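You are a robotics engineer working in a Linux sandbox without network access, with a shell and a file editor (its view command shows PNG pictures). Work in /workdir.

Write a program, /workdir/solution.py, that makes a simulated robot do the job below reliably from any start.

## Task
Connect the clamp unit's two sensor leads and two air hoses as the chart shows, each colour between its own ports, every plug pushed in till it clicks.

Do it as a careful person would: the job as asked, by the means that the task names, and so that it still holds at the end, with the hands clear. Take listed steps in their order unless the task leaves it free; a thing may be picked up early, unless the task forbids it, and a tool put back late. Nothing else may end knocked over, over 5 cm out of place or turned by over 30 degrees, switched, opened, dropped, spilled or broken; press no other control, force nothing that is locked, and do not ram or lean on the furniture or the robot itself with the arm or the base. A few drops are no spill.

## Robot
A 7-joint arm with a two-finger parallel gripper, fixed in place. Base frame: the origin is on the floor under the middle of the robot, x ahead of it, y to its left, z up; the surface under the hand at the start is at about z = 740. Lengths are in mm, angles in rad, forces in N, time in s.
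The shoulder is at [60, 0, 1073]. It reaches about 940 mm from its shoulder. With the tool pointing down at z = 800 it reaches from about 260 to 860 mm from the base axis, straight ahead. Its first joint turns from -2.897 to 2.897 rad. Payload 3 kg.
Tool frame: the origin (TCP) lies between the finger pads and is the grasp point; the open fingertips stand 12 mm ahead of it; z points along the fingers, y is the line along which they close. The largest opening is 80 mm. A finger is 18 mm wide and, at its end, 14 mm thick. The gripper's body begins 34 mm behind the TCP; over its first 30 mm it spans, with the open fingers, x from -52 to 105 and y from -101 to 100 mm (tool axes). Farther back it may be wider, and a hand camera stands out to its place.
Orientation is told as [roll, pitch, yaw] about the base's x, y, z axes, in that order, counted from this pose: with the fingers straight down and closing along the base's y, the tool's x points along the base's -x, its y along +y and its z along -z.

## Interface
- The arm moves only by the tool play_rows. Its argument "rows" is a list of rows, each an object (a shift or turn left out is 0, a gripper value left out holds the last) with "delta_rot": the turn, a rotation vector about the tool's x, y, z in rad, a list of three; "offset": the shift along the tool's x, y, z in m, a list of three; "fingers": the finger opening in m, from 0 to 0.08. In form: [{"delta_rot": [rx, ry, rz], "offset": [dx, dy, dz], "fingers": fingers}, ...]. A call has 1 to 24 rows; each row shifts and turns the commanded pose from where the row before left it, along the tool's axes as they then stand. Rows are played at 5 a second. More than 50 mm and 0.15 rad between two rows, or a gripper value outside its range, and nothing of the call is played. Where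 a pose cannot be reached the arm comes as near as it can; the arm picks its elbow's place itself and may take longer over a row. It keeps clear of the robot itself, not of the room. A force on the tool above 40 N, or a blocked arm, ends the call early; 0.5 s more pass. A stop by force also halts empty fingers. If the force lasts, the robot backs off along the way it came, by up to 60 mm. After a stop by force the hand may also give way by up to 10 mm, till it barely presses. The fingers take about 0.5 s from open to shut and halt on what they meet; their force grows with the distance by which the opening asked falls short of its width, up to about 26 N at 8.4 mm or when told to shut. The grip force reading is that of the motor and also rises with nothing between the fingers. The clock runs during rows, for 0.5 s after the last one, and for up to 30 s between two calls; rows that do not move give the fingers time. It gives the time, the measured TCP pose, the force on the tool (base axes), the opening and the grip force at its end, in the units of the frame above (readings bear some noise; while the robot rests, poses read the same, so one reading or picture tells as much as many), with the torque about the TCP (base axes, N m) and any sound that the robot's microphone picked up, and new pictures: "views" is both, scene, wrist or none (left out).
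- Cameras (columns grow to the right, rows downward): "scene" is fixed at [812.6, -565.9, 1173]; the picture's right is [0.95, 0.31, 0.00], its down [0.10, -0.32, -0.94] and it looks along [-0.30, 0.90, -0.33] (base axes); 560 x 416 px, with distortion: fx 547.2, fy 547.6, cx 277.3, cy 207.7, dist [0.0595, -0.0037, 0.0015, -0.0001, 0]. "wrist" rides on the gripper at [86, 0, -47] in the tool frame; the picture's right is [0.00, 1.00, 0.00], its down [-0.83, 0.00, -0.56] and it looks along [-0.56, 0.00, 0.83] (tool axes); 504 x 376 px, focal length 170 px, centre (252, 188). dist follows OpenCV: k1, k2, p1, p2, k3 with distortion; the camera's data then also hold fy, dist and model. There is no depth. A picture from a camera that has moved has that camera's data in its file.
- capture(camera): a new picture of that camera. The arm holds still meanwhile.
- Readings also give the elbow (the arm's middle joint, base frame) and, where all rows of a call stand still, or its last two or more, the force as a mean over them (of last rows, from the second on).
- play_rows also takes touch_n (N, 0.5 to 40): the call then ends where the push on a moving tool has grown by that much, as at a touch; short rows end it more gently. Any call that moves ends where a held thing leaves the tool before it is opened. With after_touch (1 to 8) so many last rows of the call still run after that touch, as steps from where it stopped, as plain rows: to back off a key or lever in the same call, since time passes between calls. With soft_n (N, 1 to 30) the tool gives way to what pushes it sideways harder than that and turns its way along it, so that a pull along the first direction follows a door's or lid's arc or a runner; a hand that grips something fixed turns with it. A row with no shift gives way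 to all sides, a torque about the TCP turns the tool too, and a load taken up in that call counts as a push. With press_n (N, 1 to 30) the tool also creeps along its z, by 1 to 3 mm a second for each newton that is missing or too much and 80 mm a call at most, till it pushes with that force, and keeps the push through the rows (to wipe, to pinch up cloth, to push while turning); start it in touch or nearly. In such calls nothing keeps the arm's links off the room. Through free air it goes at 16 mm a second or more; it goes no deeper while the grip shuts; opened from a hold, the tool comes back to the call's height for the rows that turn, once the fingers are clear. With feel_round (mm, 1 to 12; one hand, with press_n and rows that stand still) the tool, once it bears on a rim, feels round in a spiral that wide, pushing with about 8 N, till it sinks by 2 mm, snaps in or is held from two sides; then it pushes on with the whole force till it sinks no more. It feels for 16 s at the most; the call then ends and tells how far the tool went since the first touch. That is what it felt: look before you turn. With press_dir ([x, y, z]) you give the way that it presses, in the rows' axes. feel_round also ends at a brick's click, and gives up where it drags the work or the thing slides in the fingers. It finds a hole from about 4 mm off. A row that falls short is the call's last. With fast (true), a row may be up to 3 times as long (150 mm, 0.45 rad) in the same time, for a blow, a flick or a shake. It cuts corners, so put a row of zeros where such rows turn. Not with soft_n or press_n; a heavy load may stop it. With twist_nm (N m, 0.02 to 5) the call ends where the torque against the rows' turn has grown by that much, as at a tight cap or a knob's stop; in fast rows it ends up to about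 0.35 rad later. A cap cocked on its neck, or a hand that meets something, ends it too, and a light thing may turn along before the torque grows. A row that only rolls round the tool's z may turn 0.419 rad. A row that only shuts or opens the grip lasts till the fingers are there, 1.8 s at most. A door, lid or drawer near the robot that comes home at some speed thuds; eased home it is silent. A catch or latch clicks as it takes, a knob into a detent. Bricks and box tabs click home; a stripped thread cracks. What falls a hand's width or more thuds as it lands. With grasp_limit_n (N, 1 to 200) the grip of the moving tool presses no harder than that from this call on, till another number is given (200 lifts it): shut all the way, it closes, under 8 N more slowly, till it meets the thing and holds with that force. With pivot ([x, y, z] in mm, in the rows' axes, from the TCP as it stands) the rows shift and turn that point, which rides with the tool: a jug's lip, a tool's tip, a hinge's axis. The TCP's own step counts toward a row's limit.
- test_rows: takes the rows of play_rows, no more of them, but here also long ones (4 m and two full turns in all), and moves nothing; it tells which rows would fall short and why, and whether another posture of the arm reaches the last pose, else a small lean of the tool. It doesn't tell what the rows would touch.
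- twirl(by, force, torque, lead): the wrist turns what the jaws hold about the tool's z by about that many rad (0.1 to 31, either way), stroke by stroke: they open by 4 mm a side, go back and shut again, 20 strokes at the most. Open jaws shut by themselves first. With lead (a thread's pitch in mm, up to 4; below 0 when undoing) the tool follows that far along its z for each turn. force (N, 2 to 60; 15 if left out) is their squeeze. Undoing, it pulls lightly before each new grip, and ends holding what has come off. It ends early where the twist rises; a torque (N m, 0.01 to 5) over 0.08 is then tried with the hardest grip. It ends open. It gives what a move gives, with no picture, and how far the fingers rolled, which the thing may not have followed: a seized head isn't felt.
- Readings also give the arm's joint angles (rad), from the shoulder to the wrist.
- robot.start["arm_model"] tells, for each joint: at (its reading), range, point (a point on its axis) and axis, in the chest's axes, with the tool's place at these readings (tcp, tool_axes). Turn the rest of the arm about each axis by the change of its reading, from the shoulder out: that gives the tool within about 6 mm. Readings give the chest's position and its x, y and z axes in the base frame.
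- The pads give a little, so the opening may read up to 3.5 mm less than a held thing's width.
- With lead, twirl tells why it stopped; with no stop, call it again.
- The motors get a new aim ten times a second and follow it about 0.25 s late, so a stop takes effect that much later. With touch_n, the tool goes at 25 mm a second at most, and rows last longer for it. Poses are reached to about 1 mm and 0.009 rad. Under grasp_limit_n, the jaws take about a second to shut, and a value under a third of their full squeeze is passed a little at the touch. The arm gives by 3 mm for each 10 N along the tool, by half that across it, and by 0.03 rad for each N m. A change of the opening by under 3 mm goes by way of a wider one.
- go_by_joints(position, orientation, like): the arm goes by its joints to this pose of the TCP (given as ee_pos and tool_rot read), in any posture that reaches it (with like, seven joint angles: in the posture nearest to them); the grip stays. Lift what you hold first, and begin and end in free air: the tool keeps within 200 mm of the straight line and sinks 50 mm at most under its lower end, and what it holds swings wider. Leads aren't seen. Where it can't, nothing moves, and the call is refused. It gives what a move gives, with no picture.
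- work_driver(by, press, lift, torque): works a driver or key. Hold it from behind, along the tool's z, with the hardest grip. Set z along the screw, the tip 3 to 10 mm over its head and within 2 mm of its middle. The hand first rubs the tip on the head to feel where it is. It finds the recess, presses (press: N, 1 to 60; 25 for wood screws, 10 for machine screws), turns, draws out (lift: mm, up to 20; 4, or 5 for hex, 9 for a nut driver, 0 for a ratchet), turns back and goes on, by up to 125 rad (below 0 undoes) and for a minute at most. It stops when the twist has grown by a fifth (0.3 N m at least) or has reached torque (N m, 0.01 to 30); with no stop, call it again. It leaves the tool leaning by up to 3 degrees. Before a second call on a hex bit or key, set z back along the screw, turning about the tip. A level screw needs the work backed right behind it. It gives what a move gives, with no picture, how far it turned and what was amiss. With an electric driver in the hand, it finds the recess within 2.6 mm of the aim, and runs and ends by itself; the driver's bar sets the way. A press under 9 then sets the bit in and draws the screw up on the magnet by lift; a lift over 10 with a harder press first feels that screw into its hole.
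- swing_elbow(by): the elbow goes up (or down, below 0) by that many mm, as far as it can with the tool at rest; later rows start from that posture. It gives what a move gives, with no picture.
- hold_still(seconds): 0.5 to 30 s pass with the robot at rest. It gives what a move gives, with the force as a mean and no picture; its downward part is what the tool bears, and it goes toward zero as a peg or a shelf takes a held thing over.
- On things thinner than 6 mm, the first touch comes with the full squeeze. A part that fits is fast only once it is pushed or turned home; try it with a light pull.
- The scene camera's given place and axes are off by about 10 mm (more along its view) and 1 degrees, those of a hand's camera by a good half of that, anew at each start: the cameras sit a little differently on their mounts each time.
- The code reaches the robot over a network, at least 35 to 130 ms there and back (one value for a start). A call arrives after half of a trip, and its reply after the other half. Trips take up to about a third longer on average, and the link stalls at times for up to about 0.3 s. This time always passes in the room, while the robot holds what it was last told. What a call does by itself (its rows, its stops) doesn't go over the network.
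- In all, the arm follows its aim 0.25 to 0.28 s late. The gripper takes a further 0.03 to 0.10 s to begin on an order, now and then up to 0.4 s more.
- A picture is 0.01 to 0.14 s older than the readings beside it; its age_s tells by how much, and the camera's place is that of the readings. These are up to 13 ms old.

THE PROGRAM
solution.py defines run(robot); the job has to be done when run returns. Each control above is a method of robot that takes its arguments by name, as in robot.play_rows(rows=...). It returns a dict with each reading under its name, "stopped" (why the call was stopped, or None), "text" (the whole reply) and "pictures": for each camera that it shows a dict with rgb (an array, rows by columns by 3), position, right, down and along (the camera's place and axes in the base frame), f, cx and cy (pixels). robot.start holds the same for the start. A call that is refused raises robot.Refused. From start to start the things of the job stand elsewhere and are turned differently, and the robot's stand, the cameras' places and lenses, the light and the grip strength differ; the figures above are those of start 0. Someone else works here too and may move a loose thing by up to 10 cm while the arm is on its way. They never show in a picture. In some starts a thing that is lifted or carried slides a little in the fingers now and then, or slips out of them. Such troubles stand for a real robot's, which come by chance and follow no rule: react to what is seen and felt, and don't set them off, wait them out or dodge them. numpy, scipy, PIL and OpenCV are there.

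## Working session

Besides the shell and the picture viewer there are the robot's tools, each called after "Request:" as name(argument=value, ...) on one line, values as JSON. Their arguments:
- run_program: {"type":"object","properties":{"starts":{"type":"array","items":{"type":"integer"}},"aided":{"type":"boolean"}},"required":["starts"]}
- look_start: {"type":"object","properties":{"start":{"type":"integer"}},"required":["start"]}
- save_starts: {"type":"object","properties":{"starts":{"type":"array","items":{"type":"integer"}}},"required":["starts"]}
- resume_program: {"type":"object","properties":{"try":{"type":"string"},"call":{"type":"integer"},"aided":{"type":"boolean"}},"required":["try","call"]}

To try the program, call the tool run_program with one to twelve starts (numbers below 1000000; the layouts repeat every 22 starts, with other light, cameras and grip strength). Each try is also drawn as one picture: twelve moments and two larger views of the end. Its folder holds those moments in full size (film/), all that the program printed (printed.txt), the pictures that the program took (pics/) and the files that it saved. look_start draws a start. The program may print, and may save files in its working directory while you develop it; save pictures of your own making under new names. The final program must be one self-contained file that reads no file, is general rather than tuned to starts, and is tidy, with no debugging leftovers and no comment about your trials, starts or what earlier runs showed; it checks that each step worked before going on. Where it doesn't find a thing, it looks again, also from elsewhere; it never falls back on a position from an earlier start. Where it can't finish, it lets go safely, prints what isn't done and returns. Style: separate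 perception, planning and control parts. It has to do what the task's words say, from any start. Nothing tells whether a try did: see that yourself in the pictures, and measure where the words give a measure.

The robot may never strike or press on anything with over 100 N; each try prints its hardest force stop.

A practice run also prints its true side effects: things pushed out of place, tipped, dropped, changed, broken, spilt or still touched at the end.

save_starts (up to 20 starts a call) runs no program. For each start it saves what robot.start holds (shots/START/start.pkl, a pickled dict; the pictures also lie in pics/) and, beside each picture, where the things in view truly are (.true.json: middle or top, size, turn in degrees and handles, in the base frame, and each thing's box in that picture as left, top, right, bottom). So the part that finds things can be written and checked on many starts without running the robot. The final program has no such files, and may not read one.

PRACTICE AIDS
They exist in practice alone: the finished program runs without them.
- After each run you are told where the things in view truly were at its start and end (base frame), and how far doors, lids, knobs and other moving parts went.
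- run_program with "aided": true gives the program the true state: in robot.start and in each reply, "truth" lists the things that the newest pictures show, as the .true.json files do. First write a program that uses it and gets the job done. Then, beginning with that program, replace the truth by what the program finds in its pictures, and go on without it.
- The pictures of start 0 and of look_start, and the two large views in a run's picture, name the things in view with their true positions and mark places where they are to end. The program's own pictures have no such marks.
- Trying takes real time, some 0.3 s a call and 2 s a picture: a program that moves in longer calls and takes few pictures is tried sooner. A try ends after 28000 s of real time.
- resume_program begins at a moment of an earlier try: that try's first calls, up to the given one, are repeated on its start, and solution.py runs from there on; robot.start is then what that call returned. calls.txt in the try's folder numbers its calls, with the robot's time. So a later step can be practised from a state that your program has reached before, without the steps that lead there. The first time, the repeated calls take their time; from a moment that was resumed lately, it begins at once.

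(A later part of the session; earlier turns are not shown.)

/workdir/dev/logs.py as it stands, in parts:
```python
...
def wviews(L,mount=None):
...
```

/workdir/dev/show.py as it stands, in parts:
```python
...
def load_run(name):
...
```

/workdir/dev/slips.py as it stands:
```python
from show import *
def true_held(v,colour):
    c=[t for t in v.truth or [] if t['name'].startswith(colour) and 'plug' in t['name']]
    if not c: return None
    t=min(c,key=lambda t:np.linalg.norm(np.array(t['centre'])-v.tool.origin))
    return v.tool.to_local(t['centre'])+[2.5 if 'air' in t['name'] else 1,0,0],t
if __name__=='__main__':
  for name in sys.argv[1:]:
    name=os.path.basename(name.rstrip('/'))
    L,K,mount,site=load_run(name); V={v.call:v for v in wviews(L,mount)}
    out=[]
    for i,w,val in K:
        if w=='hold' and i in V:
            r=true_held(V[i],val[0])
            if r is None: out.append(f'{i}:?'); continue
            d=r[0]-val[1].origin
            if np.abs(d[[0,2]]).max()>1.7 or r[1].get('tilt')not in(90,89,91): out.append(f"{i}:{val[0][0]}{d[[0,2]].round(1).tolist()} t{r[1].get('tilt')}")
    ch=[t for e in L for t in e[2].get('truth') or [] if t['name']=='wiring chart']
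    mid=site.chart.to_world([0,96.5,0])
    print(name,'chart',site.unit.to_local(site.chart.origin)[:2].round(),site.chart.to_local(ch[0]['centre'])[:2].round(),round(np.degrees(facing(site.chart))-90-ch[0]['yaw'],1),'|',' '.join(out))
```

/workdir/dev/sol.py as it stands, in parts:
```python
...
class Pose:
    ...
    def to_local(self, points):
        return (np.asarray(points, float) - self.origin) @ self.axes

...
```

```bash
cd /workdir/runs; grep -v -E "^[0-9]+ (pull|close|seat|chosen|push)" 014_start9/notes.txt | sed -n 1,60p | cut -c1-170 | tail -42; echo; grep -v -E "^[0-9]+ (pull|seat|chosen|push)" 014_start15/notes.txt | cut -c1-170 | head -64
```

```text
45 ends colour=yellow at=(-212,-77,5d) (-162,-73,5d) covered=0 step=Grasp cost=50.20 landing=[-110.0,-135.0] port=hub 3
52 grip width=13.50
54 hold quality=0.94 moved=[-1.3,0.1,0.2] tip=-0.56 width=13.40
61 ends colour=yellow at=(-162,-72,4d) (-211,-77,6d) covered=0 step=Grasp cost=0.00 landing=None port=hub 3
68 grip width=13.20
70 hold quality=0.90 moved=[-0.8,0.1,0.4] tip=-0.21 width=13.10
77 ends colour=yellow at=(-116,-123,77d) covered=0 step=Grasp cost=0.00 landing=None port=sensor 1
84 grip width=13.50
86 hold quality=0.93 moved=[-0.3,0.1,-4.7] tip=23.74 width=13.20
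86 trouble text=the plug sits badly in the fingers
92 ends colour=yellow at=(-116,-120,79d) covered=3 step=Grasp cost=25.00 landing=None port=sensor 1
99 grip width=13.40
101 hold quality=0.92 moved=[-0.8,0.1,0.3] tip=-0.42 width=13.30
110 ends colour=red at=(540,-82,8d) (590,-75,6d) covered=0 step=Grasp cost=50.31 landing=[-50.0,-110.0] port=cylinder 1
110 ends colour=blue at=(462,37,-36d) (422,67,-35d) covered=0 step=Drag cost=128.05 landing=[460.0,-135.0] port=
112 cable shift=-0.50 turn=-0.08
117 pinch short=-0.46 width=2.00 pitch=0.00 at=(354,-107,57d) to=(280,-175,0d)
123 ends colour=red at=(590,-76,6d) (541,-82,8d) covered=0 step=Grasp cost=0.00 landing=None port=valve B
123 ends colour=blue at= covered=0 step=NoneType cost=None landing=None port=
130 grip width=13.20
132 hold quality=0.92 moved=[0.8,0.1,-0.2] tip=-0.32 width=13.10
139 ends colour=red at=(484,-134,-77d) covered=0 step=Grasp cost=0.00 landing=None port=cylinder 1
139 ends colour=blue at= covered=0 step=NoneType cost=None landing=None port=
146 grip width=12.70
148 hold quality=0.91 moved=[0.8,0.1,0.2] tip=0.40 width=12.70
160 ends colour=blue at= covered=0 step=NoneType cost=None landing=None port=
160 trouble text=no way was found to a plug of the blue lead
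169 ends colour=blue at= covered=0 step=NoneType cost=None landing=None port=
169 trouble text=no way was found to a plug of the blue lead
178 ends colour=blue at= covered=0 step=Drag cost=134.05 landing=[520.0,-135.0] port=
180 trouble text=the cable is not where it was
189 ends colour=blue at= covered=0 step=NoneType cost=None landing=None port=
189 trouble text=no way was found to a plug of the blue lead
198 ends colour=blue at= covered=0 step=NoneType cost=None landing=None port=
198 trouble text=no way was found to a plug of the blue lead
207 ends colour=blue at= covered=0 step=NoneType cost=None landing=None port=
207 trouble text=no way was found to a plug of the blue lead
216 ends colour=blue at= covered=0 step=Drag cost=134.05 landing=[520.0,-135.0] port=
218 trouble text=the cable is not where it was
227 ends colour=blue at= covered=0 step=Drag cost=159.05 landing=[520.0,-135.0] port=
229 trouble text=the cable is not where it was
233 end real=672.38 cpu=109.02 sim=829.20

10 calibration lock=0.74 misfit=0.10 count=8 unit=[429.0,469.0,792.0]
11 chart score=1.00 read=True
13 ends colour=green at=(-57,40,-7d) (-106,41,-6d) covered=0 step=Drag cost=89.32 landing=[340.0,-135.0] port=
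13 ends colour=yellow at=(-156,-36,-5d) (-103,-44,-3d) covered=0 step=Grasp cost=30.45 landing=[250.0,-135.0] port=sensor 1
15 cable shift=-0.50 turn=-0.00
20 pinch short=0.36 width=2.40 pitch=0.00 at=(-62,-43,0d) to=(70,-175,0d)
28 ends colour=green at=(-77,85,-124d) (-79,100,-122d) covered=0 step=Drag cost=123.05 landing=[340.0,-135.0] port=
28 ends colour=yellow at=(-155,-35,-4d) (-103,-43,-4d) covered=8 step=Grasp cost=30.45 landing=[250.0,-135.0] port=sensor 1
30 trouble text=the cable is not where it was
34 ends colour=green at= covered=0 step=Drag cost=114.05 landing=[340.0,-135.0] port=
34 ends colour=yellow at=(-155,-36,-5d) (-103,-43,-9d) covered=2 step=Grasp cost=30.45 landing=[250.0,-135.0] port=sensor 1
36 close off=[-1.7,0.6,0.0] turn=-0.00 cost=0.00 pitch=0.00
41 grip width=13.20
45 hold quality=0.91 moved=[0.9,0.3,-1.6] tip=0.91 width=13.10
53 ends colour=green at=(-80,-154,-47d) (-139,-176,7d) covered=0 step=Grasp cost=52.01 landing=[-170.0,-135.0] port=hub 1
53 ends colour=yellow at=(188,-141,-72d) covered=0 step=Grasp cost=0.00 landing=None port=hub 3
55 close off=[-0.0,0.5,0.0] turn=-0.04 cost=0.00 pitch=0.00
60 grip width=13.20
62 hold quality=0.92 moved=[-0.1,0.3,0.3] tip=0.21 width=13.20
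70 ends colour=green at=(-80,-154,-45d) (-139,-175,8d) covered=0 step=Grasp cost=0.00 landing=None port=hub 1
72 close off=[-0.5,0.1,0.0] turn=-0.02 cost=0.00 pitch=0.00
77 grip width=13.50
79 hold quality=0.93 moved=[-1.5,0.4,0.4] tip=-0.20 width=13.50
86 ends colour=green at=(-23,-151,132d) covered=0 step=Grasp cost=0.00 landing=None port=sensor 2
88 close off=[3.9,4.3,0.0] turn=-0.64 cost=10.00 pitch=0.00
90 close off=[2.5,-0.4,0.0] turn=0.07 cost=5.00 pitch=0.00
92 close off=[4.4,4.5,0.0] turn=-0.69 cost=10.00 pitch=0.00
97 grip width=13.30
99 hold quality=0.82 moved=[-5.9,1.1,5.2] tip=-14.88 width=13.20
102 feel clicked=False miss=[0.2,3.1,6.4]
104 hold quality=0.89 moved=[-10.2,0.5,-1.4] tip=-19.11 width=13.20
104 trouble text=the plug sits badly in the fingers
110 ends colour=green at=(-10,-151,127d) covered=0 step=Grasp cost=25.00 landing=None port=sensor 2
112 close off=[5.8,4.2,0.0] turn=-0.60 cost=10.00 pitch=0.00
114 close off=[3.2,-1.2,0.0] turn=0.14 cost=10.00 pitch=0.00
116 close off=[5.0,4.3,0.0] turn=-0.71 cost=10.00 pitch=0.00
120 trouble text=the fingers came down on something
124 ends colour=green at=(-8,-153,129d) covered=0 step=Grasp cost=100.00 landing=None port=sensor 2
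126 close off=[5.8,3.7,0.0] turn=-0.52 cost=10.00 pitch=0.00
128 close off=[2.9,-0.3,0.0] turn=0.04 cost=0.00 pitch=0.00
130 close off=[4.5,4.5,0.0] turn=-0.57 cost=10.00 pitch=0.00
135 grip width=13.50
137 hold quality=0.87 moved=[-8.2,0.6,8.2] tip=-19.33 width=13.40
140 feel clicked=False miss=[-0.1,-3.4,4.5]
142 hold quality=0.86 moved=[0.0,0.6,0.6] tip=0.73 width=13.40
142 trouble text=the plug sits badly in the fingers
149 ends colour=green at=(2,-158,113d) covered=0 step=Grasp cost=106.75 landing=None port=sensor 2
151 close off=[7.9,0.2,0.0] turn=0.01 cost=0.00 pitch=0.00
156 grip width=13.50
158 hold quality=0.79 moved=[1.6,0.5,3.9] tip=-19.69 width=13.50
161 feel clicked=False miss=[0.5,6.7,4.1]
163 hold quality=0.85 moved=[-10.6,0.3,1.2] tip=1.11 width=13.40
163 trouble text=the plug sits badly in the fingers
170 ends colour=green at=(4,-157,113d) covered=0 step=Grasp cost=231.75 landing=None port=sensor 2
172 close off=[8.2,0.3,0.0] turn=0.00 cost=0.00 pitch=0.00
177 grip width=13.40
179 hold quality=0.74 moved=[10.3,-0.4,1.8] tip=4.65 width=13.40
179 trouble text=the plug sits badly in the fingers
186 ends colour=green at=(6,-156,114d) covered=0 step=Drag cost=324.17 landing=None port=
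188 cable shift=-1.00 turn=0.16
194 pinch short=3.46 width=2.70 pitch=0.00 at=(106,-191,94d) to=(-35,-188,85d)
195 trouble text=the arm stopped in row 8: the force on the tool changed by as much as was asked
202 ends colour=green at=(-29,-118,103d) covered=0 step=Grasp cost=0.00 landing=None port=sensor 2
204 close off=[9.2,0.7,0.0] turn=-0.15 cost=0.00 pitch=0.00
```

```bash
cd /workdir/dev; python3 show.py c 014_start9 116 123; python3 show.py c 014_start15 19 27;  python3 show.py p 014_start15 "[28,30,34,53,86,88,90,99,104]" 3 1
```

```text
116 ['descend', 'pinch'] {'touch_n': 4} 6 [ 354.4 -105.9  -39.7] F [0.4 0.  1.2] 24.6  
117 ['set_fingers', 'pinch'] {} 4 [ 354.2 -106.3  -39.7] F [-1.3 -0.1  0.8] 2.0  
118 ['drag', 'advance'] {'touch_n': 6} 24 [425.4 -97.3 381.9] F [ 0.1 -0.2 -0.1] 1.9  
119 ['drag', 'advance'] {'touch_n': 6} 22 [ 279.2 -174.4  -20.7] F [-0.4 -0.   0.3] 2.0  
120 ['drag', 'advance'] {'touch_n': 3} 5 [ 280.2 -175.4  -35.7] F [-0.1 -0.4 -0.3] 2.0  
121 ['set_fingers', 'drag'] {} 4 [ 280.1 -175.4  -35.6] F [-0.8 -0.2  0.4] 24.1  
122 ['rise', 'drag'] {} 2 [ 280.1 -175.    -6.2] F [ 0.1 -0.3  0.4] 24.1  
123 ['look_from', 'find_leads'] {} 17 [477.  -87.1 170.2] F [-0.5  0.2  0.1] 24.1 thud, thud, thud 
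19 ['descend', 'pinch'] {'touch_n': 4} 5 [-62.2 -42.7 -38.8] F [-0.8 -0.1 -0.9] 24.1  
20 ['set_fingers', 'pinch'] {} 4 [-62.  -42.8 -38.8] F [ 0.7 -0.6  1. ] 2.4  
21 ['drag', 'advance'] {'touch_n': 6} 24 [ 31.8 -95.  382.6] F [ 0.9 -0.8 -0.1] 2.1  
22 ['drag', 'advance'] {'touch_n': 6} 24 [ 193.9 -139.   158.4] F [0.4 0.6 0.4] 2.1  
23 ['drag', 'advance'] {'touch_n': 6} 9 [  71.3 -175.4  -23.7] F [-0.1  0.4  0.3] 2.1  
24 ['drag', 'advance'] {'touch_n': 3} 4 [  70.2 -174.4  -35.5] F [0.1 0.  0.6] 2.1  
25 ['set_fingers', 'drag'] {} 4 [  70.2 -174.4  -35.4] F [-0.3  0.1  0.2] 23.6  
26 ['rise', 'drag'] {} 2 [  70.5 -175.2   -5.5] F [-0.1  0.6 -0.1] 23.6  
27 ['look_from', 'find_leads'] {} 17 [-130.5  -89.1  168.9] F [ 0.4  0.  -0.2] 23.6  
```

View /workdir/v/a.png

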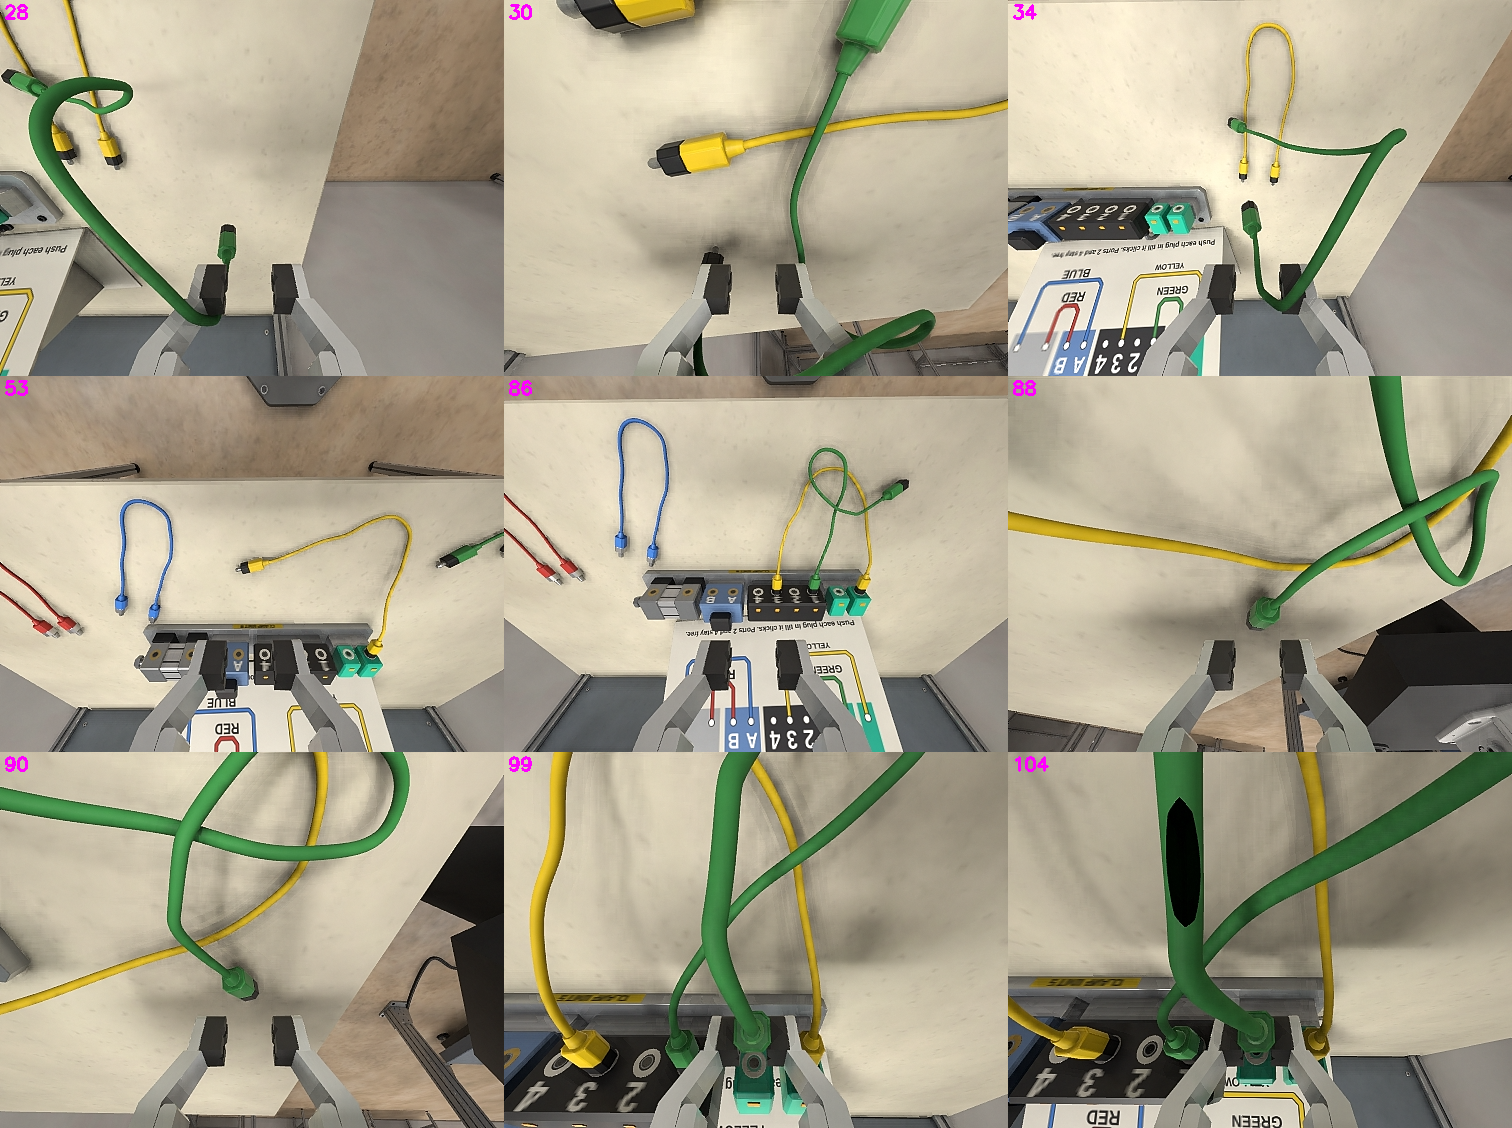

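```bash
cd /workdir/dev; ls ../runs/014_start9/film | head -14; cat > t4.py <<'E'
from dbg import *
from slips import true_held
L,K,mount,site=load_run('014_start15')
for v in wviews(L,mount):
    if v.call in (86,88,90,99,104,137,142,158,163,179,204):
        for t in v.truth or []:
            if t['name'].startswith('green') and 'plug' in t['name'] and site.unit.to_local(t['centre'])[0]<70: print(v.call,site.unit.to_local(t['centre']).round(),t.get('tilt'),t.get('yaw'))
L,K,mount,site=load_run('014_start9')
for v in wviews(L,mount):
    if v.call in (112,123,124,125,139):
        for t in v.truth or []:
            if t['name'].startswith('blue'): print(v.call,t['name'],site.unit.to_local(t['centre']).round())
E
python3 t4.py; grep -v -E "^[0-9]+ (pull|seat|chosen|push|grip|close)" ../runs/014_start15/notes.txt | cut -c1-130 | sed -n 40,200p | grep -v "red\|blue" | head -60;  python3 show.py p 014_start9 "[110,112,123,139]" 2 1
```

```text
00_0s.png
01_22s.png
02_59s.png
03_86s.png
04_147s.png
05_188s.png
06_261s.png
07_325s.png
08_423s.png
09_544s.png
10_680s.png
11_829s.png
86 [ -18. -151.  -40.] 65 70.0
88 [ -18. -151.  -40.] 65 70.0
90 [ -18. -151.  -40.] 65 70.0
99 [ 33. -57.   7.] 61 -45.0
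104 [ 33. -52.  -0.] 75 -45.0
137 [ 34. -51.   6.] 63 -44.0
142 [ 33. -42.  -2.] 82 -45.0
158 [ 33. -50.   6.] 63 -44.0
163 [ 34. -52.  -2.] 83 -44.0
179 [ 33. -50.   5.] 63 -44.0
204 [ -30. -120.  -39.] 63 55.0
112 blue air hose [388. -40. -49.]
112 blue air plug [423.  69. -45.]
112 blue air plug [463.  38. -45.]
123 blue air hose [ 474. -371. -789.]
123 blue air plug [ 315. -369. -785.]
123 blue air plug [ 547. -243. -785.]
125 blue air hose [ 474. -371. -789.]
125 blue air plug [ 315. -369. -785.]
125 blue air plug [ 547. -243. -785.]
139 blue air hose [ 474. -371. -789.]
139 blue air plug [ 315. -369. -785.]
139 blue air plug [ 547. -243. -785.]
194 pinch short=3.46 width=2.70 pitch=0.00 at=(106,-191,94d) to=(-35,-188,85d)
195 trouble text=the arm stopped in row 8: the force on the tool changed by as much as was asked
213 hold quality=0.75 moved=[8.3,0.6,1.3] tip=5.81 width=13.40
216 feel clicked=False miss=[0.3,13.0,5.9]
218 hold quality=0.77 moved=[-15.6,0.1,7.1] tip=-9.14 width=13.40
218 trouble text=the plug sits badly in the fingers
238 hold quality=0.72 moved=[15.6,0.7,-0.0] tip=8.97 width=13.30
238 trouble text=the plug sits badly in the fingers
247 cable shift=-0.50 turn=-0.00
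252 pinch short=0.16 width=2.10 pitch=0.00 at=(332,-90,-29d) to=(344,-128,-7d)
266 hold quality=0.91 moved=[-0.5,0.4,0.4] tip=0.92 width=12.90
275 cable shift=-0.50 turn=0.08
280 pinch short=0.16 width=2.10 pitch=0.00 at=(353,-108,-39d) to=(384,-132,-3d)
294 hold quality=0.94 moved=[4.3,0.3,-0.4] tip=1.67 width=13.20
311 hold quality=0.93 moved=[-0.6,0.4,0.2] tip=0.30 width=13.20
328 hold quality=0.93 moved=[0.9,0.3,-0.2] tip=3.69 width=13.20
349 hold quality=0.72 moved=[10.4,0.1,2.7] tip=1.43 width=13.70
349 trouble text=the plug sits badly in the fingers
373 hold quality=0.73 moved=[10.2,0.0,1.8] tip=1.59 width=13.40
373 trouble text=the plug sits badly in the fingers
386 trouble text=the plug cannot be taken where it lies
397 trouble text=the cable is not where it was
418 hold quality=0.91 moved=[-9.0,0.5,2.4] tip=-5.96 width=13.10
418 trouble text=the plug sits badly in the fingers
432 trouble text=the cable is not where it was
444 trouble text=the cable is not where it was
458 trouble text=the cable is not where it was
472 trouble text=the cable is not where it was
486 trouble text=the cable is not where it was
502 trouble text=the cable is not where it was
518 trouble text=the cable is not where it was
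535 trouble text=the plug cannot be taken where it lies
552 trouble text=the cable is not where it was
569 trouble text=the cable is not where it was
586 trouble text=the cable is not where it was
590 end real=2584.23 cpu=489.69 sim=2279.70
```

View /workdir/v/a.png

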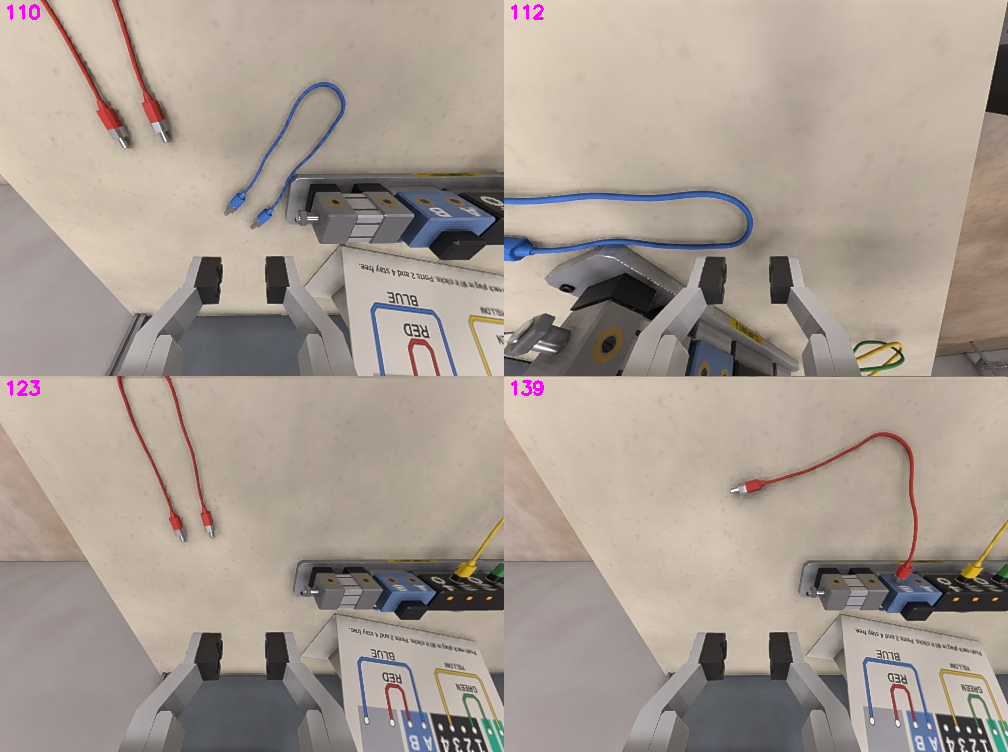

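```bash
cd /workdir/dev; python3 show.py p 014_start15 "[45,62,70,79,196,197,198,199,204,213,418,586]" 3 1
```

```text
(no output)
```

View /workdir/v/a.png

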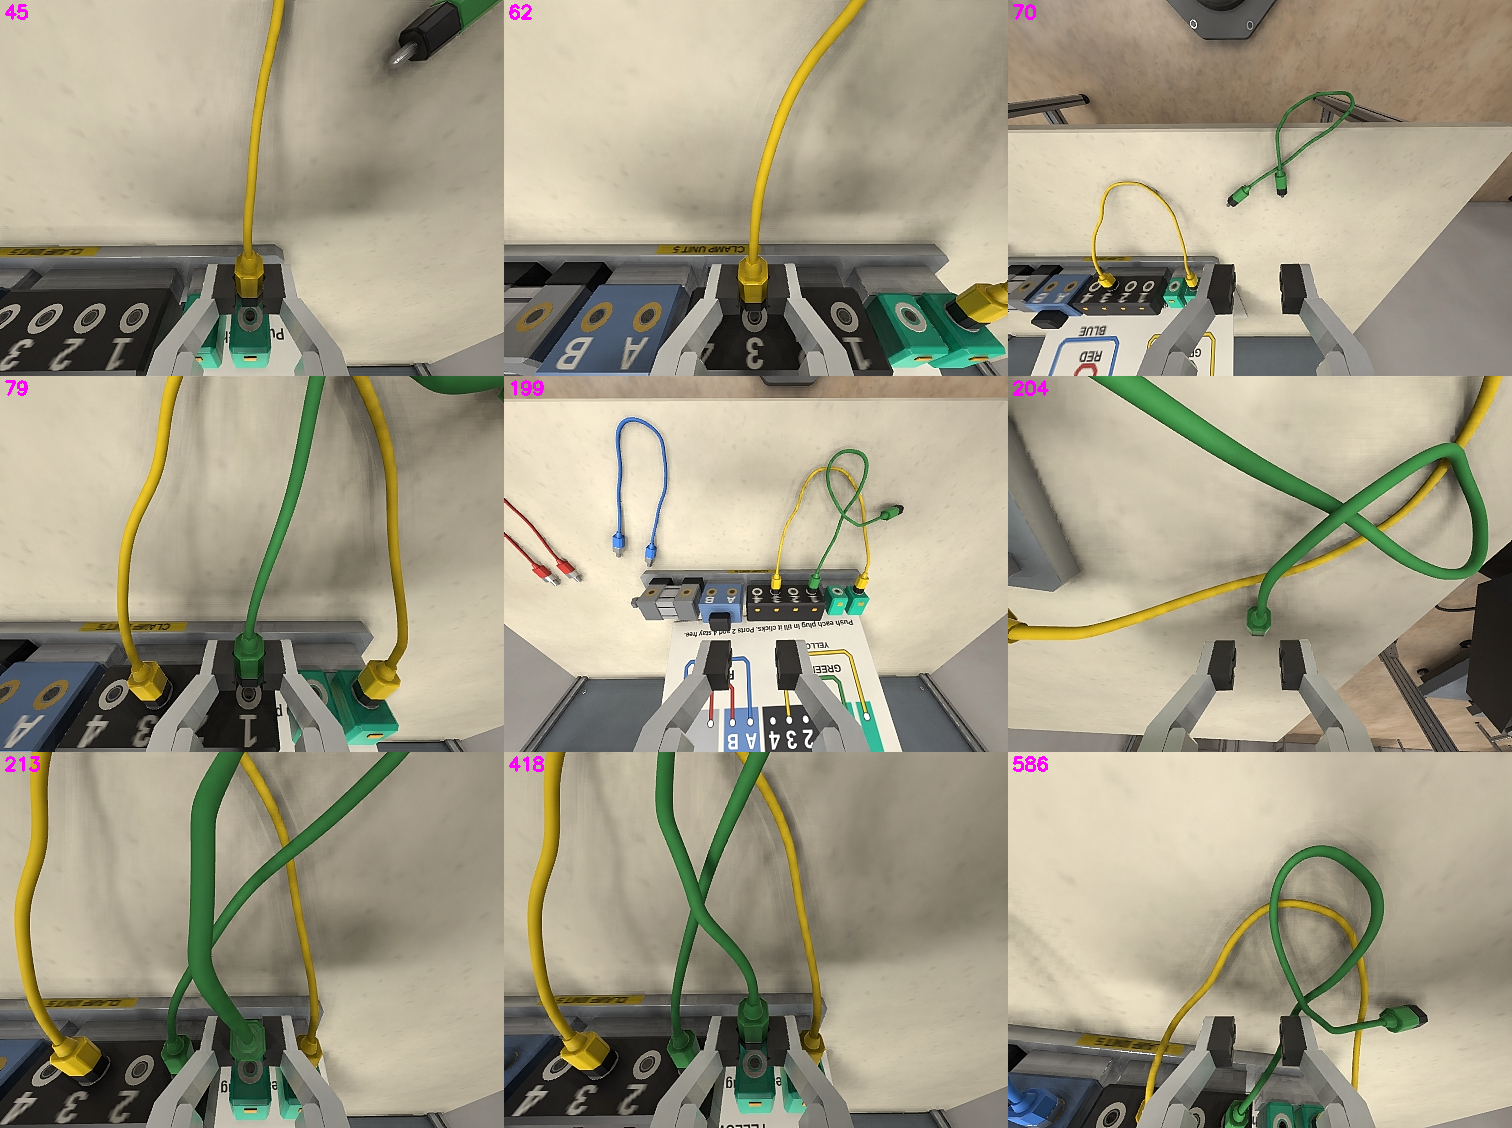

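```bash
cd /workdir/dev; cat t_hold3.py; python3 t_hold3.py '014_*' 2>&1 | tail -32
```

```text
from slips import *
from multiprocessing import Pool
def collect(names):
    S=[]
    for name in names:
        L,K,mount,site=load_run(name); V={v.call:v for v in wviews(L,mount)}
        for i,w,val in K:
            if w=='hold' and i in V and V[i].opening>11:
                r=true_held(V[i],val[0])
                if r is None or np.linalg.norm(r[0])>25: continue
                S.append((name,i,V[i],val[0],val[1],r[0],r[1],site,'insert' in V[i].stack))
    return S
def one(s):
    name,i,v,c,held,tr,t,site,ins=s
    p,q=FN(BenchSight(v,site.unit,site.solids()),c,v.tool.carry(held))
    h=v.tool.inverse().carry(p); tip=np.degrees(np.arcsin(p.axes[2,0])); tt=t['tilt']-90
    nose=15+(13 if 'air' in t['name'] else 10); off=2.5 if 'air' in t['name'] else 1
    nz=p.to_world([nose,0,0])[2]-(t['centre'][2]+(nose-off)*np.sin(np.radians(tt)))
    b=v.tool.carry(held); bz=b.to_world([nose,0,0])[2]-(t['centre'][2]+(nose-off)*np.sin(np.radians(tt)))
    return np.r_[h.origin-tr,tip-tt,tt,q,nz,bz,ins]
def evaluate(fn,S,show=True):
    global FN; FN=fn
    import time; t0=time.time()
    with Pool(os.cpu_count()) as P: E=np.array(P.map(one,S))
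    print('time',round((time.time()-t0)*os.cpu_count()/len(S),2),'cols: x y z tip truetip q nose believed_nose')
    for ins in (0,1):
        m=E[:,-1]==ins; print('insert' if ins else 'bench',m.sum(),E[m].mean(0)[:-1].round(2),E[m].std(0)[:-1].round(2),'|nose|>1.5:',(abs(E[m,6])>1.5).sum(),'>2.5:',(abs(E[m,6])>2.5).sum())
    if show:
        for s,e in zip(S,E):
            if e[-1] and (abs(e[6])>2 or abs(e[3])>4.5): print(s[0],s[1],s[3],e[:-1].round(1))
    return E
if __name__=='__main__':
    S=collect([os.path.basename(p) for a in sys.argv[1:] for p in sorted(glob.glob('../runs/'+a))])
    pickle.dump(S,open('/tmp/holds.pkl','wb'))
    evaluate(held_plug,S)
/workdir/dev/t_hold3.py:27: RuntimeWarning: Mean of empty slice.
  m=E[:,-1]==ins; print('insert' if ins else 'bench',m.sum(),E[m].mean(0)[:-1].round(2),E[m].std(0)[:-1].round(2),'|nose|>1.5:',(abs(E[m,6])>1.5).sum(),'>2.5:',(abs(E[m,6])>2.5).sum())
numpy/_core/_methods.py:136: RuntimeWarning: invalid value encountered in divide
  ret = um.true_divide(
numpy/_core/_methods.py:222: RuntimeWarning: Degrees of freedom <= 0 for slice
  ret = _var(a, axis=axis, dtype=dtype, out=out, ddof=ddof,
numpy/_core/_methods.py:180: RuntimeWarning: invalid value encountered in divide
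  arrmean = um.true_divide(arrmean, div, out=arrmean,
numpy/_core/_methods.py:211: RuntimeWarning: invalid value encountered in divide
  ret = um.true_divide(
time 2.64 cols: x y z tip truetip q nose believed_nose
bench 0 [nan nan nan nan nan nan nan nan] [nan nan nan nan nan nan nan nan] |nose|>1.5: 0 >2.5: 0
insert 83 [-1.36  0.34  0.25  2.66 -2.24  0.9   0.81  0.23] [ 4.95  0.37  1.38  8.5  10.22  0.05  2.64  2.43] |nose|>1.5: 12 >2.5: 11
014_start15 99 green [ -9.7   0.5   1.6  14.1 -29.    0.8   3.6   4.9]
014_start15 104 green [  0.3   0.1   1.1  -4.1 -15.    0.9  -3.3   6.1]
014_start15 137 green [ -0.8   0.5  -2.    7.7 -27.    0.9   4.6   4.8]
014_start15 142 green [-1.1  0.4 -2.   8.7 -8.   0.9  5.6  4.6]
014_start15 158 green [-10.3   0.5   2.1   7.3 -27.    0.8   0.3   4.9]
014_start15 163 green [-0.7 -0.  -3.2  8.1 -7.   0.9  6.4  4.7]
014_start15 179 green [-18.3  -0.5   3.7  31.6 -27.    0.7   9.2   5.3]
014_start15 213 green [-17.5   0.8   4.3  30.8 -25.    0.7   8.5   4.7]
014_start15 218 green [ -1.1   0.1  -1.   21.9 -31.    0.8   9.3   6.3]
014_start15 238 green [-25.5   0.8   6.5  41.  -32.    0.7  10.1   6.2]
014_start15 349 green [-16.8   0.2   3.4  31.4 -30.    0.7   9.    5.7]
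014_start15 373 green [-18.7  -0.4   4.1  30.6 -29.    0.7   8.1   5.6]
014_start18 107 red [-5.2 -0.3  2.9  4.5  0.   0.8 -0.7 -1.1]
014_start3 59 green [ 0.2  0.7 -0.2 -5.7 23.   0.9 -1.8 -7. ]
```

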